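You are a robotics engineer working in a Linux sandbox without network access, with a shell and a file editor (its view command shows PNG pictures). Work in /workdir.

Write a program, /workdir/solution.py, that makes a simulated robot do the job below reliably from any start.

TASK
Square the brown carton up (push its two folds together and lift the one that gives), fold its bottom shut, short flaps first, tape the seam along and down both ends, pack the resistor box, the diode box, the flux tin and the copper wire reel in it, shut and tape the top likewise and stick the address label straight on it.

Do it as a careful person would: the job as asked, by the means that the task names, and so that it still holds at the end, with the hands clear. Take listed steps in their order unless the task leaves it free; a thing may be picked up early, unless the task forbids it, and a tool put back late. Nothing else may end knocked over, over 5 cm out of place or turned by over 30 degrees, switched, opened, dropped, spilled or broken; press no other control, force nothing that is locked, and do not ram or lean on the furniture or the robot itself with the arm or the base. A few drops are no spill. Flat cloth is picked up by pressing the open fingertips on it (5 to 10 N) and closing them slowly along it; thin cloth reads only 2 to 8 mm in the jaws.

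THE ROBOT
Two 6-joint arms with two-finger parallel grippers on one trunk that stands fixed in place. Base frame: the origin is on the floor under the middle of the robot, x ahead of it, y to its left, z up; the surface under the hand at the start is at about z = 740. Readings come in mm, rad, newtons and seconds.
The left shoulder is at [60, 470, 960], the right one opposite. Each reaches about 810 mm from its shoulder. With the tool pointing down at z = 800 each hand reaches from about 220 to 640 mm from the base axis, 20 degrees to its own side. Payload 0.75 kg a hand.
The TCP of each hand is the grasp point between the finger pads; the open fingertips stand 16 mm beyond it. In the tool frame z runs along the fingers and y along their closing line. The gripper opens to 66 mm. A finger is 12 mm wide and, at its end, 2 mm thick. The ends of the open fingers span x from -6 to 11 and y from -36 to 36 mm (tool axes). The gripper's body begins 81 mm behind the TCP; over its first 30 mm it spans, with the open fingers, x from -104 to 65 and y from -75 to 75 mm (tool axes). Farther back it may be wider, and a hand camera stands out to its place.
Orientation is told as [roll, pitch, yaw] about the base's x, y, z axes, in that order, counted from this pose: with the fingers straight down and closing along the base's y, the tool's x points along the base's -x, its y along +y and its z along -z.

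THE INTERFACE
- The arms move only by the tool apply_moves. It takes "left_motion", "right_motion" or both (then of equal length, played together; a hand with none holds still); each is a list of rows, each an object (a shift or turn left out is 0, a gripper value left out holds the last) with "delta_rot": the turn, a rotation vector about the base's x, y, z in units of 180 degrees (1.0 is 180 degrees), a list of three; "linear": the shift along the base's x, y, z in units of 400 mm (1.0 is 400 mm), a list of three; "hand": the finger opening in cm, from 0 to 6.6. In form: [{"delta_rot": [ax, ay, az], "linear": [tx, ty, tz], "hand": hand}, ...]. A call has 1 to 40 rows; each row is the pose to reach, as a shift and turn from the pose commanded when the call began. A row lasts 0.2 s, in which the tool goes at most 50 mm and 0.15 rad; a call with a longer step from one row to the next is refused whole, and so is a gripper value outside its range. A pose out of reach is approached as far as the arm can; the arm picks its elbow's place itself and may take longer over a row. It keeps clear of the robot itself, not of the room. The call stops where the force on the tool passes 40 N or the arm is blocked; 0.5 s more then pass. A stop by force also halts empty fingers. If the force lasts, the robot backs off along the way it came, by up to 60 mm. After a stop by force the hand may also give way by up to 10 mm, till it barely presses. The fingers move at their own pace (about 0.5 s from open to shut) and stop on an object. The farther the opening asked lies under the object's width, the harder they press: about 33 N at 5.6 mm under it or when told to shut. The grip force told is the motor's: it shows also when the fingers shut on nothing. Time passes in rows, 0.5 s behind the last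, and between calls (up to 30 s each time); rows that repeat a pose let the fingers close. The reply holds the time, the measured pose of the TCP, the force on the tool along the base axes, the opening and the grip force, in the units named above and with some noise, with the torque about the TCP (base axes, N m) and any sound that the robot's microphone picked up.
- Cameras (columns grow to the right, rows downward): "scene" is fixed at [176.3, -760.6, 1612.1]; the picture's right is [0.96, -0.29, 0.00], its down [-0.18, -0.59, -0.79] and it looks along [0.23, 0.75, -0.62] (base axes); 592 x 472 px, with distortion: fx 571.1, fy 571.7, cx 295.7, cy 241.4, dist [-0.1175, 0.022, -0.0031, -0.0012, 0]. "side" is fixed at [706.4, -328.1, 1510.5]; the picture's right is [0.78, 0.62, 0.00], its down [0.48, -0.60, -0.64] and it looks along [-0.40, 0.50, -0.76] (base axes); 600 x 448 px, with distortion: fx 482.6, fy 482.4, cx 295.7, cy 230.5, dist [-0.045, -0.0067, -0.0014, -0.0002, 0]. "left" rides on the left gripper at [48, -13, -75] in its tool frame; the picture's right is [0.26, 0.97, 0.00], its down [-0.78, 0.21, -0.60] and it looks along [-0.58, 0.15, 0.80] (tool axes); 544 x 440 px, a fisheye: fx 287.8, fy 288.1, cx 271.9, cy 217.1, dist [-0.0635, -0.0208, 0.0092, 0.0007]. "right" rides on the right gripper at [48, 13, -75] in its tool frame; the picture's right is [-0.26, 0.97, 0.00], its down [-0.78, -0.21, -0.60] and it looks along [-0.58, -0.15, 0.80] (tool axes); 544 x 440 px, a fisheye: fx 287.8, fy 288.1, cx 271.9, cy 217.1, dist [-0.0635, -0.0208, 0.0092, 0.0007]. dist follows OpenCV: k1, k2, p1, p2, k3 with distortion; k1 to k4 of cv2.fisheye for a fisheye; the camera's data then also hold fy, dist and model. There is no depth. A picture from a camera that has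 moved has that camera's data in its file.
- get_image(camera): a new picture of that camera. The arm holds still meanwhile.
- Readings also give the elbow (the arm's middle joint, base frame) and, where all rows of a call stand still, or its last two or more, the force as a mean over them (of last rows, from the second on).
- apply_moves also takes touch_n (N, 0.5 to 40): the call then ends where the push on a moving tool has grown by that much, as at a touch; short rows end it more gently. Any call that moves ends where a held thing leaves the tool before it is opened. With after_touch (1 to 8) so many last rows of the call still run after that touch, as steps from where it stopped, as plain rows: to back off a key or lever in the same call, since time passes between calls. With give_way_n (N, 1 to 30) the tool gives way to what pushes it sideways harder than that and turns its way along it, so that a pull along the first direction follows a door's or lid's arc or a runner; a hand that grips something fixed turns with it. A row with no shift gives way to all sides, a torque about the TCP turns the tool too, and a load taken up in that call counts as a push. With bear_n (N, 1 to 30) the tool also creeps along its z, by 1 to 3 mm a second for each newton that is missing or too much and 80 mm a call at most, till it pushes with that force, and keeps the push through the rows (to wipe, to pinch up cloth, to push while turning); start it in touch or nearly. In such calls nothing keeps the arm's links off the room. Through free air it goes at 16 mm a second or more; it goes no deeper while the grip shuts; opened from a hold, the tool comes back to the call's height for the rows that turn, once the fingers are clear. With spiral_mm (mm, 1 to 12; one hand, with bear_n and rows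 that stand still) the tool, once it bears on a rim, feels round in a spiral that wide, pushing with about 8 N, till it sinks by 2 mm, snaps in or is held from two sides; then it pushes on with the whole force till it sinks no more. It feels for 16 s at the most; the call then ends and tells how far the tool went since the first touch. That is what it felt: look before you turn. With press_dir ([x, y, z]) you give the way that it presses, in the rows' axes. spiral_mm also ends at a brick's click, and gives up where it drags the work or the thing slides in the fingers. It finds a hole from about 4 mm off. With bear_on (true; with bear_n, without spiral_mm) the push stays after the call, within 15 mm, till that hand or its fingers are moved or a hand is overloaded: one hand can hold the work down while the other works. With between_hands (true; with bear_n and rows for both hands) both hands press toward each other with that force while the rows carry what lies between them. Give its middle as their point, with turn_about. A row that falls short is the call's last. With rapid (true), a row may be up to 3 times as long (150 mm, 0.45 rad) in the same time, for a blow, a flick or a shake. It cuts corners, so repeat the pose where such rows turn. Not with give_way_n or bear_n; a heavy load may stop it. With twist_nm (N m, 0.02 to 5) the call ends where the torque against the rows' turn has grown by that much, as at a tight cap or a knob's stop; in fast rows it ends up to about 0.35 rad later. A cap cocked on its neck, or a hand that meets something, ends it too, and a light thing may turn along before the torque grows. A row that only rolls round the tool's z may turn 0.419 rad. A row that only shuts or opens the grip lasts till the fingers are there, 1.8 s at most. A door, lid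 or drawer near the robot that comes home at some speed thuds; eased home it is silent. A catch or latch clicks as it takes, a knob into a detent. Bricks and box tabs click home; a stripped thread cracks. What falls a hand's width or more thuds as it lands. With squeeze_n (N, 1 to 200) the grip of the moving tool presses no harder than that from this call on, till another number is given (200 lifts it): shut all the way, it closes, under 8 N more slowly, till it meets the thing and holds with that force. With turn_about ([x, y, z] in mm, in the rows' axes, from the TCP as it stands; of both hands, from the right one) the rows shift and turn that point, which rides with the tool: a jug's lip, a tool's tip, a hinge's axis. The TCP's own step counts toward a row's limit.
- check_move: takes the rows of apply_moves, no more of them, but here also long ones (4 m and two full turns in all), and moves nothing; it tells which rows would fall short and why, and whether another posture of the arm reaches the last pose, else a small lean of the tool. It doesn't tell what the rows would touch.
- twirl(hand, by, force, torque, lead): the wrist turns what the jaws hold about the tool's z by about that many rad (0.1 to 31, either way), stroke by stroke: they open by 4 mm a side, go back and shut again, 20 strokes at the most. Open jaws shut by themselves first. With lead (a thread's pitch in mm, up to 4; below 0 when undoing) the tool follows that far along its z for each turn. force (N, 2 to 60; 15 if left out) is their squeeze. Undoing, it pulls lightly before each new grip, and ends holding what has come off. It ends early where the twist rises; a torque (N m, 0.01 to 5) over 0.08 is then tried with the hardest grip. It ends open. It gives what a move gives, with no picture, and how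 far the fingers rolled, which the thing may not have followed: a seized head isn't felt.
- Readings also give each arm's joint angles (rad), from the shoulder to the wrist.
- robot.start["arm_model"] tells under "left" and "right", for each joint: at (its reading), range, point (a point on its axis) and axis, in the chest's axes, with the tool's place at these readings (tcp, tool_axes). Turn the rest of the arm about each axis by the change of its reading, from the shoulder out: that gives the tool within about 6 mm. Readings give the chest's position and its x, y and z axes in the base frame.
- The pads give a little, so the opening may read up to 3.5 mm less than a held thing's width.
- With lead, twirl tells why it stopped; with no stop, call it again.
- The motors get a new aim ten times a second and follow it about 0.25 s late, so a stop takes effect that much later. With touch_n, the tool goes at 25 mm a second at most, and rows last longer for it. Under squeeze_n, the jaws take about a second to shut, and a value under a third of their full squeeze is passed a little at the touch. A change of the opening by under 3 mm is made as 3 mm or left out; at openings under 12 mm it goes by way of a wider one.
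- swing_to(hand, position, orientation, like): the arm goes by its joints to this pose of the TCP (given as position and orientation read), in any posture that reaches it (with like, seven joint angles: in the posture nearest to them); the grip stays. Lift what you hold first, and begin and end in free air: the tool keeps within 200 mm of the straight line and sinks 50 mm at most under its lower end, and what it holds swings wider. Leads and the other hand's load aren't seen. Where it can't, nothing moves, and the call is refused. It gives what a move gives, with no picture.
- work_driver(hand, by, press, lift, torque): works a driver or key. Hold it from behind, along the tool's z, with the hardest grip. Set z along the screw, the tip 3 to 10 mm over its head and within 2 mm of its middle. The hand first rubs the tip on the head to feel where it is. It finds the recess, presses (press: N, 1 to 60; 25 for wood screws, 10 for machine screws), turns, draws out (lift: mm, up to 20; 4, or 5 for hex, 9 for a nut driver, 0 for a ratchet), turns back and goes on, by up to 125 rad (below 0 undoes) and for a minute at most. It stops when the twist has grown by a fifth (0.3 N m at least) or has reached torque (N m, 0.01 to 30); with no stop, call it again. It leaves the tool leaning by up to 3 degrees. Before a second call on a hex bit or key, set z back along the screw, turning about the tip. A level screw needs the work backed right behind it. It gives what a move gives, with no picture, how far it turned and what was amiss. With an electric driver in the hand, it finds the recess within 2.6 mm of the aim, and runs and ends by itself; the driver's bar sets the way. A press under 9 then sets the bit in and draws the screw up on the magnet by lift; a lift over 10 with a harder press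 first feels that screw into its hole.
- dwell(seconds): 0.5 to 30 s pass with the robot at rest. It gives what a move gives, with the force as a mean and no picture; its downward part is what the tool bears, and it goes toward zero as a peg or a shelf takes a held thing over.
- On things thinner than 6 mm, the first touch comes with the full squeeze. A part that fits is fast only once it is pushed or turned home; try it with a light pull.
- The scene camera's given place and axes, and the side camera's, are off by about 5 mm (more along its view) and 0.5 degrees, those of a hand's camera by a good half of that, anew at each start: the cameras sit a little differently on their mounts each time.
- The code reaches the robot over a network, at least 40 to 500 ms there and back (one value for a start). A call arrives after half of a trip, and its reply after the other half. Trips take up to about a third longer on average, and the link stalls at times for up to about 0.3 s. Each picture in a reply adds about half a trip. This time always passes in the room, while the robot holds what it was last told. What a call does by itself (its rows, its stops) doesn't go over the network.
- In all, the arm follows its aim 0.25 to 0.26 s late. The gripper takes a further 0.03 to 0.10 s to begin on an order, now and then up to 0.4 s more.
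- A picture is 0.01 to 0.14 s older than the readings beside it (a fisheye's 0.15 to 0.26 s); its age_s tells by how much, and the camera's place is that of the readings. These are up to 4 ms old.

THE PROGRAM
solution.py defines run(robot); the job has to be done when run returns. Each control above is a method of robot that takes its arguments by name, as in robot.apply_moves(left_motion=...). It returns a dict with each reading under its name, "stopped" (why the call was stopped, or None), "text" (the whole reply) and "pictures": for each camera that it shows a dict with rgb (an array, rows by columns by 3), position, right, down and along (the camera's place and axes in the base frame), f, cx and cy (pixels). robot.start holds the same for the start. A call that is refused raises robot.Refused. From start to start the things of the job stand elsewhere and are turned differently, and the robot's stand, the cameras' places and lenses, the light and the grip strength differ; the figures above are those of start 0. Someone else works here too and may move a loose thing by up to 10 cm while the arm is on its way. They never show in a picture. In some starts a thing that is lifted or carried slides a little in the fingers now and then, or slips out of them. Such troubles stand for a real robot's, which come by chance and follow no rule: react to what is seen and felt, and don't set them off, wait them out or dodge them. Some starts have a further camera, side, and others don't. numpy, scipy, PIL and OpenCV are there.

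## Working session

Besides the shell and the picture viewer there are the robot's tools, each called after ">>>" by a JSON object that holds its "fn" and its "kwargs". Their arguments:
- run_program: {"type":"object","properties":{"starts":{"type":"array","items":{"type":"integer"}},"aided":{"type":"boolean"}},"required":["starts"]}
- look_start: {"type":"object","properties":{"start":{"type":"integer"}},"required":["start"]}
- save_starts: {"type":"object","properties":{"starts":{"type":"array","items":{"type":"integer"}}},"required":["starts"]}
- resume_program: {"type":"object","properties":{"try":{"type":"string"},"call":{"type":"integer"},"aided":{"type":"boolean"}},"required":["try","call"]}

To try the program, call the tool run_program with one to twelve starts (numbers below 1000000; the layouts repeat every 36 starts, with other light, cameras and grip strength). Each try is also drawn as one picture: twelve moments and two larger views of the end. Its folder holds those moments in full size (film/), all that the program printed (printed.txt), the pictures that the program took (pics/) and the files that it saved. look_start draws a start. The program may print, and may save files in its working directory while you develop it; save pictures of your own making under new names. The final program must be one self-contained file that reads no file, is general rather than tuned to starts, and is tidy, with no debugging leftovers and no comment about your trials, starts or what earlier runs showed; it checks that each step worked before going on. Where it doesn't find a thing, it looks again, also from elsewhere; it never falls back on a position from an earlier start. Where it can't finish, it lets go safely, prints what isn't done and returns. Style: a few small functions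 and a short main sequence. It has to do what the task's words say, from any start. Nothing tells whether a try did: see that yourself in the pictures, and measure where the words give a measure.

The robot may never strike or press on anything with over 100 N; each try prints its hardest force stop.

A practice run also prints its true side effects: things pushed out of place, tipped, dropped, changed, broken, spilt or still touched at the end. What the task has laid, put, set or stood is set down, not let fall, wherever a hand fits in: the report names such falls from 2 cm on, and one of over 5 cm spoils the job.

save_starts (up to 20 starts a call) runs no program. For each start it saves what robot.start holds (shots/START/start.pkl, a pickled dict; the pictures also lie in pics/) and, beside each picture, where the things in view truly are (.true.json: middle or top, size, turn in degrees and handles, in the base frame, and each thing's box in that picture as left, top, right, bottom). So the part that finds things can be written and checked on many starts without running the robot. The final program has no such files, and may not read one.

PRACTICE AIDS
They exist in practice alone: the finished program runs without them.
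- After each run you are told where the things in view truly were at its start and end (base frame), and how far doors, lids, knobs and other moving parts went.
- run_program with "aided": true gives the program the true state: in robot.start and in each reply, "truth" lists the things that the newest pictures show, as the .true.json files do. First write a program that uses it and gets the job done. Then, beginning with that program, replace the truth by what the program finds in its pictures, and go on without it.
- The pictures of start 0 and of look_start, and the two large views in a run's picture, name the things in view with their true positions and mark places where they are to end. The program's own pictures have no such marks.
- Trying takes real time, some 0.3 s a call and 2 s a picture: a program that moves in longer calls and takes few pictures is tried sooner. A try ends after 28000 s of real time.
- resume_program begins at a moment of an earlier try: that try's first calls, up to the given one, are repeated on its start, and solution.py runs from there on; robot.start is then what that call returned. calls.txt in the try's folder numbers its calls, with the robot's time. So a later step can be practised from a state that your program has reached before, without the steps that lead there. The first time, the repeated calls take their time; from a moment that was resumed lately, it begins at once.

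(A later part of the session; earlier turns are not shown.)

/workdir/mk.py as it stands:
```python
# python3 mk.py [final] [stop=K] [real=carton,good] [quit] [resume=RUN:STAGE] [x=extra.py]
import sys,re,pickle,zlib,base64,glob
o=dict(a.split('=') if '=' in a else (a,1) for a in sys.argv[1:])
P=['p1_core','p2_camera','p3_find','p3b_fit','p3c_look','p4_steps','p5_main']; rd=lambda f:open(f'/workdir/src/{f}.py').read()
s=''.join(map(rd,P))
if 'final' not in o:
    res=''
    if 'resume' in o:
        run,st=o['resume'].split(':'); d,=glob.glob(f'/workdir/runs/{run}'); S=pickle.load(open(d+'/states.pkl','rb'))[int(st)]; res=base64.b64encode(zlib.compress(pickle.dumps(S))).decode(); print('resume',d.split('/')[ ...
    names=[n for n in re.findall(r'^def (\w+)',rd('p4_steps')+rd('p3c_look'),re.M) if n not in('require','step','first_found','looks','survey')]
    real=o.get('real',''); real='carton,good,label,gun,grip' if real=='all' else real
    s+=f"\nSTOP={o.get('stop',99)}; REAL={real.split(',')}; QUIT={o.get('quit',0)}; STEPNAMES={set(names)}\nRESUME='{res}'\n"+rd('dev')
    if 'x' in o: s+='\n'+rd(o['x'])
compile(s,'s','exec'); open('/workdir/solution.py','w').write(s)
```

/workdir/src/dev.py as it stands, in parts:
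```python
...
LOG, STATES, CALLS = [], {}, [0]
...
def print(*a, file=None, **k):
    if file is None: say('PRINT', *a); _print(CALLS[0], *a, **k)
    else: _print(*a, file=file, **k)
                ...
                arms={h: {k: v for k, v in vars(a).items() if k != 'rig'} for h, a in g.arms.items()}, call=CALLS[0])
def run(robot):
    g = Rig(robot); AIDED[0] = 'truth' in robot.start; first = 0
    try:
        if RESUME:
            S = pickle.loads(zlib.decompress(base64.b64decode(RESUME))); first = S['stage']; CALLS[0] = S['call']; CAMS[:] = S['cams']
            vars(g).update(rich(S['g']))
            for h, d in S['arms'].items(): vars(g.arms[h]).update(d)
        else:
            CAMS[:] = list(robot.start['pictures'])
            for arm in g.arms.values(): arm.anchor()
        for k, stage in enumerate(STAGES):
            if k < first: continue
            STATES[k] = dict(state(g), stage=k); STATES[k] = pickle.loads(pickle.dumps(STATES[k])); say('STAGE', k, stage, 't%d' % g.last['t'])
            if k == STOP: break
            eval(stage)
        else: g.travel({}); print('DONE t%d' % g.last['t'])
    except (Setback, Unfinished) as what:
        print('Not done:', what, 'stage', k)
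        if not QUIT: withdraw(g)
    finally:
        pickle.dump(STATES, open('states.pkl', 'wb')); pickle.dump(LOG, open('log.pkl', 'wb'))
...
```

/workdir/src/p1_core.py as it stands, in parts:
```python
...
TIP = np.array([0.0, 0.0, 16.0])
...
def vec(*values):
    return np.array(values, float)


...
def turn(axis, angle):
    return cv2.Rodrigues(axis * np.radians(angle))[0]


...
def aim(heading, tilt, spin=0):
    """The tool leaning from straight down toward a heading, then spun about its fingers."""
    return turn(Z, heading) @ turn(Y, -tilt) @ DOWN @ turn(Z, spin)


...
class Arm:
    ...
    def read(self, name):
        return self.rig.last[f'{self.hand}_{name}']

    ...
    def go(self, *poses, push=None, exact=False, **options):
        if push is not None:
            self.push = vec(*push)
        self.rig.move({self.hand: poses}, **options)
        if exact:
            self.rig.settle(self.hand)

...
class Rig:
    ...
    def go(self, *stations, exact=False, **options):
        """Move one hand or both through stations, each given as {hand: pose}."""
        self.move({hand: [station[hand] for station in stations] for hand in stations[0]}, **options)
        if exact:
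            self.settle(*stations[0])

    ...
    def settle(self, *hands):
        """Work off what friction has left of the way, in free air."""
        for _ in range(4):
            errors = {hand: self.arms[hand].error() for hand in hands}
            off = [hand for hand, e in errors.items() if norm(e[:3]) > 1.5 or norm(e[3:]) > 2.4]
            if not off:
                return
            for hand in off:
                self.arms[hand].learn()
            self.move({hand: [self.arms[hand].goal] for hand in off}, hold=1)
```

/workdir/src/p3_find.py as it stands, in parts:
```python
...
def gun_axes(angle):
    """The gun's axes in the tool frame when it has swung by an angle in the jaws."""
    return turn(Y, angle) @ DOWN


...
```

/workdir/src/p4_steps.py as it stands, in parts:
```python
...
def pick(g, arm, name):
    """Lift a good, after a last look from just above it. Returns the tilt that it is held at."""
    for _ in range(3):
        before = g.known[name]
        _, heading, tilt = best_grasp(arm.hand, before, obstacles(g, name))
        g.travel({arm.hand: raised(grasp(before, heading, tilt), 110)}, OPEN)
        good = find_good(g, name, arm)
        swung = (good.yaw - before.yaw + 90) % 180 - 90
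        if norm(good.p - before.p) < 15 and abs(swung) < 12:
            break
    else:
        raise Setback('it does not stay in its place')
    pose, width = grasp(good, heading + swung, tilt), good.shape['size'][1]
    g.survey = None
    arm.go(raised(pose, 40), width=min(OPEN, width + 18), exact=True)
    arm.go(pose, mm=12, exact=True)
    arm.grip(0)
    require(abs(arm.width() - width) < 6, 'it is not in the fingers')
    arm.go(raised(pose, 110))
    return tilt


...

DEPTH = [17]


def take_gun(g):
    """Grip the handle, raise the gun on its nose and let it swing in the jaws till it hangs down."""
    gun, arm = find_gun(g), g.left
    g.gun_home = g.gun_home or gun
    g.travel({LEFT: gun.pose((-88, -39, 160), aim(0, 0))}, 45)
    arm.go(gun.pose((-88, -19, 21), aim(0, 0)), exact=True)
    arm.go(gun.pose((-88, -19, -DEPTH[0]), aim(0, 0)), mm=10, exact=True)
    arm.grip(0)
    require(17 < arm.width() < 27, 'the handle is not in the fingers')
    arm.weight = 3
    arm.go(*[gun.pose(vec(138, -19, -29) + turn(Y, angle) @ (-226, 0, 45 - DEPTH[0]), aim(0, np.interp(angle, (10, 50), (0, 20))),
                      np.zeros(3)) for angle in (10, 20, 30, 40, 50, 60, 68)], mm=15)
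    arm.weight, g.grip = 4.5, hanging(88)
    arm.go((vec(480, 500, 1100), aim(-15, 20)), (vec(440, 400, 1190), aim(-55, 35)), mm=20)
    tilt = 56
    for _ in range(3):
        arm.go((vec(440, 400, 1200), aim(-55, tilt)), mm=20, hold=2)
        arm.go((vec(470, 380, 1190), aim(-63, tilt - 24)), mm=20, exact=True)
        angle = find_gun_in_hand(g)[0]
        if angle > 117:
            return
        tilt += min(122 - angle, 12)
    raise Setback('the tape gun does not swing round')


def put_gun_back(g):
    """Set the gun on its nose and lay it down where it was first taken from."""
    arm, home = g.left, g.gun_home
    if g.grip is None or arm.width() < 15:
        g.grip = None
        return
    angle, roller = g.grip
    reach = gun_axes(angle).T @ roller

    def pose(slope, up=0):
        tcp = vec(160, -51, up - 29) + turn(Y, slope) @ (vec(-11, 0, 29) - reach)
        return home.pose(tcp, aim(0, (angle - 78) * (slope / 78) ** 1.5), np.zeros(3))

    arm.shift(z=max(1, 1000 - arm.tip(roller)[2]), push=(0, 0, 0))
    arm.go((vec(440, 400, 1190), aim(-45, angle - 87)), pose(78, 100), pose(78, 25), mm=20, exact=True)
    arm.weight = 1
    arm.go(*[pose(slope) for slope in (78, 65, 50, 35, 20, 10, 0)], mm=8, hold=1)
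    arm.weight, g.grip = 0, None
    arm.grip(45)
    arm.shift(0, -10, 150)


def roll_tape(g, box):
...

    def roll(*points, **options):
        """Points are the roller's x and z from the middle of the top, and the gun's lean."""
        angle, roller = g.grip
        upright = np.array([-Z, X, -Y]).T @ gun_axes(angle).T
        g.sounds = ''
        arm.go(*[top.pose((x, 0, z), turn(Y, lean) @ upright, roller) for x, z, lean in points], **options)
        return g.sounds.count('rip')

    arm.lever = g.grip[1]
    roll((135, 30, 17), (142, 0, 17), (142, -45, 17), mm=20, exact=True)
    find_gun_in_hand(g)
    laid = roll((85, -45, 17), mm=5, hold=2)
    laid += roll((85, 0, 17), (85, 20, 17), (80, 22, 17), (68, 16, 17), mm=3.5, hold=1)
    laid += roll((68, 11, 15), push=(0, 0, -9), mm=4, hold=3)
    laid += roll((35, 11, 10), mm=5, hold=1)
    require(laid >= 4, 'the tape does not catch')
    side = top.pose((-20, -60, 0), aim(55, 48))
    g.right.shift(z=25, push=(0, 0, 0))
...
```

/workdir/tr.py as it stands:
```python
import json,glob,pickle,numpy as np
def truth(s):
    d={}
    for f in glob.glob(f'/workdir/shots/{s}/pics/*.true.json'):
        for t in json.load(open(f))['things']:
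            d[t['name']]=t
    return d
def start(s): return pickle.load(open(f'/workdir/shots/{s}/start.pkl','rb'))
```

>>> {"fn": "run_program", "kwargs": {"starts": [24,6,25,11], "aided": true}}

```text
start 24: the program ran to its end; ended at 280 s after 144 calls; force stops 1, the hardest at 41 N; side effects: none; picture: runs/087_start24/film.png
truly, at the start (base frame, mm): resistor box middle [359.0, 74.0, 755.0], turned -103.0 degrees; brown carton inside top [445.0, 395.0, 818.0], turned -90.0 degrees; diode box middle [467.0, 33.0, 754.0], turned -85.0 degrees; flux tin middle [447.0, -55.0, 753.0], turned 159.0 degrees; copper wire reel middle [333.0, -67.0, 756.0], turned -12.0 degrees; address label middle [558.0, 74.0, 815.0], turned -93.0 degrees; brown carton left bottom flap middle [405.0, 430.0, 748.0], turned to 0.0 degrees (shut 90.0, open 0.0); brown carton front bottom flap middle [401.0, 395.0, 742.0], turned to 0.0 degrees (shut 90.0, open 0.0); brown carton left wall middle [490.0, 430.0, 748.0], turned to 2.0 degrees (shut 90.0, open 0.0); brown carton back bottom flap middle [401.0, 245.0, 751.0], turned to 0.0 degrees (shut 90.0, open 0.0); brown carton right bottom flap middle [405.0, 210.0, 744.0], turned to -0.0 degrees (shut 90.0, open 0.0); brown carton back wall middle [490.0, 245.0, 751.0], turned to 178.0 degrees (shut 90.0, open 0.0); brown carton left top flap middle [575.0, 430.0, 748.0], turned to 0.0 degrees (shut 90.0, open 0.0); brown carton right wall middle [490.0, 210.0, 744.0], turned to 2.0 degrees (shut 90.0, open 0.0); brown carton front top flap middle [579.0, 395.0, 742.0], turned to 0.0 degrees (shut 90.0, open 0.0); red tape gun middle [491.0, 591.0, 769.0], turned 1.0 degrees
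truly, at the end (base frame, mm): brown carton middle [490.0, 395.0, 742.0], turned -90.0 degrees; resistor box middle [359.0, 74.0, 755.0], turned -103.0 degrees; brown carton inside top [445.0, 395.0, 818.0], turned -90.0 degrees; diode box middle [467.0, 33.0, 754.0], turned -85.0 degrees; flux tin middle [447.0, -55.0, 753.0], turned 159.0 degrees; copper wire reel middle [333.0, -67.0, 756.0], turned -12.0 degrees; address label middle [558.0, 74.0, 815.0], turned -93.0 degrees; red tape gun middle [498.0, 588.0, 769.0], turned -3.0 degrees; brown carton left bottom flap middle [405.0, 430.0, 748.0], turned to 0.0 degrees (shut 90.0, open 0.0); brown carton left wall middle [490.0, 430.0, 748.0], turned to 2.0 degrees (shut 90.0, open 0.0); green banana plug middle [348.0, -175.0, 746.0], turned 90.0 degrees; brown carton front bottom flap middle [401.0, 395.0, 742.0], turned to 0.0 degrees (shut 90.0, open 0.0); black banana plug middle [379.0, -142.0, 746.0], turned 90.0 degrees; red banana plug middle [410.0, -177.0, 746.0], turned 90.0 degrees; brown carton left top flap middle [575.0, 430.0, 748.0], turned to 0.0 degrees (shut 90.0, open 0.0); blue banana plug middle [441.0, -139.0, 746.0], turned 90.0 degrees
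truly, parts that move: brown carton left bottom flap turns from 90 (shut) to 0 (open) degrees: 0 at the start, 0 to 0 on the way, 0 at the end; brown carton front bottom flap turns from 90 (shut) to 0 (open) degrees: 0 at the start, 0 to 0 on the way, 0 at the end; brown carton left wall turns from 90 (shut) to 0 (open) degrees: 2 at the start, 2 to 2 on the way, 2 at the end; brown carton back bottom flap turns from 90 (shut) to 0 (open) degrees: 0 at the start, 0 to 0 on the way, 0 at the end; brown carton right bottom flap turns from 90 (shut) to 0 (open) degrees: -0 at the start, -0 to -0 on the way, -0 at the end; brown carton back wall turns from 90 (shut) to 0 (open) degrees: 178 at the start, 178 to 178 on the way, 178 at the end; brown carton left top flap turns from 90 (shut) to 0 (open) degrees: 0 at the start, 0 to 0 on the way, 0 at the end; brown carton right wall turns from 90 (shut) to 0 (open) degrees: 2 at the start, 2 to 2 on the way, 2 at the end
91 depth 17 force 32.6 a121 103,-36,218 w-off 25
106    back -2,-6,0 -1
125 depth 24 force 33.1 a123 100,-32,210 w-off 31
136 Not done: stopped in row 1 (left hand): the force on the tool passed its limit at 41 N (the readings are from after the stop); the commanded pose is now the measured one stage 2

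start 6: the program ran to its end; ended at 331 s after 176 calls; force stops 0; side effects: none; picture: runs/087_start6/film.png
truly, at the start (base frame, mm): resistor box middle [318.0, 26.0, 755.0], turned 92.0 degrees; brown carton inside top [477.0, 347.0, 818.0], turned -119.0 degrees; diode box middle [444.0, 30.0, 754.0], turned -112.0 degrees; flux tin middle [475.0, -75.0, 753.0], turned 89.0 degrees; copper wire reel middle [330.0, -96.0, 756.0], turned -98.0 degrees; address label middle [556.0, 4.0, 815.0], turned -93.0 degrees; brown carton left bottom flap middle [459.0, 397.0, 748.0], turned to 0.0 degrees (shut 90.0, open 0.0); brown carton front bottom flap middle [439.0, 368.0, 742.0], turned to 0.0 degrees (shut 90.0, open 0.0); brown carton left wall middle [533.0, 356.0, 748.0], turned to 2.0 degrees (shut 90.0, open 0.0); brown carton back bottom flap middle [366.0, 237.0, 751.0], turned to 0.0 degrees (shut 90.0, open 0.0); red tape gun middle [429.0, 548.0, 769.0], turned 4.0 degrees; brown carton back wall middle [444.0, 194.0, 751.0], turned to 178.0 degrees (shut 90.0, open 0.0); brown carton left top flap middle [608.0, 314.0, 748.0], turned to 0.0 degrees (shut 90.0, open 0.0); brown carton right bottom flap middle [352.0, 205.0, 744.0], turned to -0.0 degrees (shut 90.0, open 0.0); brown carton front top flap middle [594.0, 282.0, 742.0], turned to 0.0 degrees (shut 90.0, open 0.0); brown carton right wall middle [426.0, 163.0, 744.0], turned to 2.0 degrees (shut 90.0, open 0.0)
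truly, at the end (base frame, mm): brown carton middle [516.0, 325.0, 742.0], turned -119.0 degrees; resistor box middle [318.0, 26.0, 755.0], turned 92.0 degrees; brown carton inside top [477.0, 347.0, 818.0], turned -119.0 degrees; diode box middle [444.0, 30.0, 754.0], turned -112.0 degrees; flux tin middle [475.0, -75.0, 753.0], turned 89.0 degrees; copper wire reel middle [330.0, -96.0, 756.0], turned -98.0 degrees; address label middle [556.0, 4.0, 815.0], turned -93.0 degrees; black banana plug middle [329.0, -192.0, 746.0], turned 90.0 degrees; green banana plug middle [298.0, -225.0, 746.0], turned 90.0 degrees; red banana plug middle [360.0, -227.0, 746.0], turned 90.0 degrees; blue banana plug middle [391.0, -189.0, 746.0], turned 90.0 degrees; yellow banana plug middle [422.0, -223.0, 746.0], turned 90.0 degrees; red tape gun middle [423.0, 548.0, 769.0], turned 4.0 degrees; brown carton left bottom flap middle [459.0, 397.0, 748.0], turned to 0.0 degrees (shut 90.0, open 0.0); brown carton front bottom flap middle [439.0, 368.0, 742.0], turned to 0.0 degrees (shut 90.0, open 0.0); brown carton back bottom flap middle [366.0, 237.0, 751.0], turned to 0.0 degrees (shut 90.0, open 0.0)
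truly, parts that move: brown carton left bottom flap turns from 90 (shut) to 0 (open) degrees: 0 at the start, 0 to 0 on the way, 0 at the end; brown carton front bottom flap turns from 90 (shut) to 0 (open) degrees: 0 at the start, 0 to 0 on the way, 0 at the end; brown carton left wall turns from 90 (shut) to 0 (open) degrees: 2 at the start, 2 to 2 on the way, 2 at the end; brown carton back bottom flap turns from 90 (shut) to 0 (open) degrees: 0 at the start, 0 to 0 on the way, 0 at the end; brown carton back wall turns from 90 (shut) to 0 (open) degrees: 178 at the start, 178 to 178 on the way, 178 at the end; brown carton left top flap turns from 90 (shut) to 0 (open) degrees: 0 at the start, 0 to 0 on the way, 0 at the end; brown carton right bottom flap turns from 90 (shut) to 0 (open) degrees: -0 at the start, -0 to -0 on the way, -0 at the end; brown carton front top flap turns from 90 (shut) to 0 (open) degrees: 0 at the start, 0 to 0 on the way, 0 at the end
92 depth 17 force 32.0 a123 124,-31,209 w-off 8
107    back -7,1,0 0
124 depth 24 force 33.0 a120 107,-32,213 w-off 13
137    back -1,2,0 0
162 depth 10 force 32.7 a121 122,-33,208 w-off 1
175    back -6,0,0 0
176 DONE t331

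start 25: the program ran to its end; ended at 342 s after 168 calls; force stops 0; side effects: none; picture: runs/087_start25/film.png
truly, at the start (base frame, mm): resistor box middle [315.0, 19.0, 755.0], turned -76.0 degrees; brown carton inside top [373.0, 317.0, 818.0], turned -59.0 degrees; diode box middle [421.0, 21.0, 754.0], turned 30.0 degrees; flux tin middle [412.0, -70.0, 753.0], turned -144.0 degrees; copper wire reel middle [297.0, -85.0, 756.0], turned 110.0 degrees; address label middle [561.0, 2.0, 815.0], turned -98.0 degrees; brown carton left wall middle [393.0, 371.0, 748.0], turned to 2.0 degrees (shut 90.0, open 0.0); brown carton left top flap middle [465.0, 415.0, 748.0], turned to 0.0 degrees (shut 90.0, open 0.0); red tape gun middle [462.0, 549.0, 769.0], turned -3.0 degrees; brown carton left bottom flap middle [320.0, 326.0, 748.0], turned to 0.0 degrees (shut 90.0, open 0.0); brown carton front top flap middle [487.0, 387.0, 742.0], turned to 0.0 degrees (shut 90.0, open 0.0); brown carton back bottom flap middle [413.0, 166.0, 751.0], turned to 0.0 degrees (shut 90.0, open 0.0); brown carton right bottom flap middle [435.0, 138.0, 744.0], turned to -0.0 degrees (shut 90.0, open 0.0); black banana plug middle [329.0, -192.0, 746.0], turned 90.0 degrees; brown carton front bottom flap middle [335.0, 294.0, 742.0], turned to 0.0 degrees (shut 90.0, open 0.0); blue banana plug middle [391.0, -189.0, 746.0], turned 90.0 degrees
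truly, at the end (base frame, mm): brown carton middle [411.0, 341.0, 742.0], turned -59.0 degrees; resistor box middle [315.0, 19.0, 755.0], turned -76.0 degrees; brown carton inside top [373.0, 317.0, 818.0], turned -59.0 degrees; diode box middle [421.0, 21.0, 754.0], turned 30.0 degrees; flux tin middle [412.0, -70.0, 753.0], turned -144.0 degrees; copper wire reel middle [297.0, -85.0, 756.0], turned 110.0 degrees; address label middle [561.0, 2.0, 815.0], turned -98.0 degrees; black banana plug middle [329.0, -192.0, 746.0], turned 90.0 degrees; green banana plug middle [298.0, -225.0, 746.0], turned 90.0 degrees; red banana plug middle [360.0, -227.0, 746.0], turned 90.0 degrees; blue banana plug middle [391.0, -189.0, 746.0], turned 90.0 degrees; yellow banana plug middle [422.0, -223.0, 746.0], turned 90.0 degrees; brown carton left wall middle [393.0, 371.0, 748.0], turned to 2.0 degrees (shut 90.0, open 0.0); brown carton left bottom flap middle [320.0, 326.0, 748.0], turned to 0.0 degrees (shut 90.0, open 0.0); brown carton left top flap middle [465.0, 415.0, 748.0], turned to 0.0 degrees (shut 90.0, open 0.0); red tape gun middle [455.0, 546.0, 769.0], turned -3.0 degrees
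truly, parts that move: brown carton left wall turns from 90 (shut) to 0 (open) degrees: 2 at the start, 2 to 2 on the way, 2 at the end; brown carton left top flap turns from 90 (shut) to 0 (open) degrees: 0 at the start, 0 to 0 on the way, 0 at the end; brown carton left bottom flap turns from 90 (shut) to 0 (open) degrees: 0 at the start, 0 to 0 on the way, 0 at the end; brown carton front top flap turns from 90 (shut) to 0 (open) degrees: 0 at the start, 0 to 0 on the way, 0 at the end; brown carton back bottom flap turns from 90 (shut) to 0 (open) degrees: 0 at the start, 0 to 0 on the way, 0 at the end; brown carton right bottom flap turns from 90 (shut) to 0 (open) degrees: -0 at the start, -0 to -0 on the way, -0 at the end; brown carton front bottom flap turns from 90 (shut) to 0 (open) degrees: 0 at the start, 0 to 0 on the way, 0 at the end; brown carton right wall turns from 90 (shut) to 0 (open) degrees: 2 at the start, 2 to 2 on the way, 2 at the end
90 depth 17 force 32.8 a126 127,-33,209 w-off 19
106    back -7,-3,0 0
123 depth 24 force 32.9 a129 129,-32,199 w-off 24
137    back 5,-1,0 0
152 depth 10 force 33.4 a119 106,-33,221 w-off 12
167    back -7,-3,0 0
168 DONE t342

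start 11: the program ran to its end; ended at 330 s after 175 calls; force stops 0; side effects: none; picture: runs/087_start11/film.png
truly, at the start (base frame, mm): resistor box middle [330.0, 131.0, 755.0], turned -6.0 degrees; brown carton inside top [471.0, 393.0, 818.0], turned -90.0 degrees; diode box middle [440.0, 62.0, 754.0], turned 129.0 degrees; flux tin middle [408.0, -56.0, 753.0], turned -114.0 degrees; copper wire reel middle [310.0, -6.0, 756.0], turned -13.0 degrees; address label middle [550.0, 47.0, 815.0], turned -80.0 degrees; black banana plug middle [329.0, -142.0, 746.0], turned 90.0 degrees; blue banana plug middle [391.0, -139.0, 746.0], turned 90.0 degrees; green banana plug middle [298.0, -175.0, 746.0], turned 90.0 degrees; red banana plug middle [360.0, -177.0, 746.0], turned 90.0 degrees; yellow banana plug middle [422.0, -173.0, 746.0], turned 90.0 degrees; brown carton front bottom flap middle [426.0, 392.0, 742.0], turned to 0.0 degrees (shut 90.0, open 0.0); brown carton right bottom flap middle [432.0, 207.0, 744.0], turned to -0.0 degrees (shut 90.0, open 0.0); brown carton left bottom flap middle [430.0, 428.0, 748.0], turned to 0.0 degrees (shut 90.0, open 0.0); brown carton back bottom flap middle [427.0, 243.0, 751.0], turned to 0.0 degrees (shut 90.0, open 0.0); label feeder middle [575.0, 51.0, 777.0], turned -80.0 degrees
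truly, at the end (base frame, mm): brown carton middle [515.0, 393.0, 742.0], turned -90.0 degrees; resistor box middle [330.0, 131.0, 755.0], turned -6.0 degrees; brown carton inside top [471.0, 393.0, 818.0], turned -90.0 degrees; diode box middle [440.0, 62.0, 754.0], turned 129.0 degrees; flux tin middle [408.0, -56.0, 753.0], turned -114.0 degrees; copper wire reel middle [310.0, -6.0, 756.0], turned -13.0 degrees; address label middle [550.0, 47.0, 815.0], turned -80.0 degrees; green banana plug middle [298.0, -175.0, 746.0], turned 90.0 degrees; black banana plug middle [329.0, -142.0, 746.0], turned 90.0 degrees; red banana plug middle [360.0, -177.0, 746.0], turned 90.0 degrees; blue banana plug middle [391.0, -139.0, 746.0], turned 90.0 degrees; yellow banana plug middle [422.0, -173.0, 746.0], turned 90.0 degrees; brown carton left bottom flap middle [430.0, 428.0, 748.0], turned to 0.0 degrees (shut 90.0, open 0.0); brown carton front bottom flap middle [426.0, 392.0, 742.0], turned to 0.0 degrees (shut 90.0, open 0.0); red tape gun middle [421.0, 599.0, 769.0], turned 1.0 degrees; brown carton left wall middle [515.0, 428.0, 748.0], turned to 2.0 degrees (shut 90.0, open 0.0)
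truly, parts that move: brown carton front bottom flap turns from 90 (shut) to 0 (open) degrees: 0 at the start, 0 to 0 on the way, 0 at the end; brown carton right bottom flap turns from 90 (shut) to 0 (open) degrees: -0 at the start, -0 to -0 on the way, -0 at the end; brown carton left bottom flap turns from 90 (shut) to 0 (open) degrees: 0 at the start, 0 to 0 on the way, 0 at the end; brown carton back bottom flap turns from 90 (shut) to 0 (open) degrees: 0 at the start, 0 to 0 on the way, 0 at the end; brown carton right wall turns from 90 (shut) to 0 (open) degrees: 2 at the start, 2 to 2 on the way, 2 at the end; brown carton left wall turns from 90 (shut) to 0 (open) degrees: 2 at the start, 2 to 2 on the way, 2 at the end; brown carton back wall turns from 90 (shut) to 0 (open) degrees: 178 at the start, 178 to 178 on the way, 178 at the end; brown carton left top flap turns from 90 (shut) to 0 (open) degrees: 0 at the start, 0 to 0 on the way, 0 at the end
90 depth 17 force 31.7 a118 104,-36,223 w-off 12
103    back -12,2,0 0
120 depth 24 force 32.1 a124 119,-36,208 w-off 18
134    back -2,1,0 0
158 depth 10 force 31.8 a120 120,-34,215 w-off 5
174    back -12,2,0 0
175 DONE t329
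```

```bash
cd /workdir/src; python3 - <<'E'
s=open('p4_steps.py').read()
s=s.replace("DEPTH = [17]\n\n\n","").replace("-DEPTH[0]","-8").replace("45 - DEPTH[0]","37").replace("    for _ in range(3):\n        arm.go((vec(440, 400, 1200)","    for _ in range(4):\n        arm.go((vec(440, 400, 1200)")
s=s.replace('''    reach = gun_axes(angle).T @ roller

    def pose(slope, up=0):
        tcp = vec(160, -51, up - 29) + turn(Y, slope) @ (vec(-11, 0, 29) - reach)
        return home.pose(tcp, aim(0, (angle - 78) * (slope / 78) ** 1.5), np.zeros(3))
''','''    reach = gun_axes(angle).T @ (roller - TIP)

    def pose(slope, up=0):
        tip = vec(160, -51, up - 29) + turn(Y, slope) @ (vec(-11, 0, 29) - reach)
        return home.pose(np.maximum(tip, (-200, -200, -20)), aim(0, (angle - 78) * (slope / 78) ** 1.5))
''')
s=s.replace('''    def roll(*points, **options):
        """Points are the roller's x and z from the middle of the top, and the gun's lean."""
        angle, roller = g.grip
        upright = np.array([-Z, X, -Y]).T @ gun_axes(angle).T
        g.sounds = ''
        arm.go(*[top.pose((x, 0, z), turn(Y, lean) @ upright, roller) for x, z, lean in points], **options)
        return g.sounds.count('rip')
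''','''    def pose(x, z, lean, y=0):
        """The roller's place from the middle of the top, and the gun's lean."""
        angle, roller = g.grip
        return top.pose((x, y, z), turn(Y, lean) @ np.array([-Z, X, -Y]).T @ gun_axes(angle).T, roller)

    def roll(*points, **options):
        g.sounds = ''
        arm.go(*[pose(*point) for point in points], **options)
        return g.sounds.count('rip')
''')
s=s.replace("roll((135, 30, 17), (142, 0, 17), (142, -45, 17), mm=20, exact=True)","roll((145, 20, 17, 100), (140, -35, 17, 45), (135, -45, 17), mm=20, exact=True)")
open('p4_steps.py','w').write(s)
d=open('dev.py').read()
d=d.replace("def run(robot):","""_roll_tape = roll_tape
def roll_tape(g, box):
    n = CALLS[0]; _roll_tape(g, box); print('rips', [l.count('rip') for l in open('dev.txt') if ' . ' in l and 'roll_tape' in l and int(l.split()[0]) > n and 'rip' in l])
def run(robot):""")
open('dev.py','w').write(d)
E
cd ..; python3 src/dry.py 13 x | cut -c1-150 | grep -E "tape|gun"; python3 mk.py quit=4
```

```text
      shut/tape/line_up/steer : rfeeder 5
```

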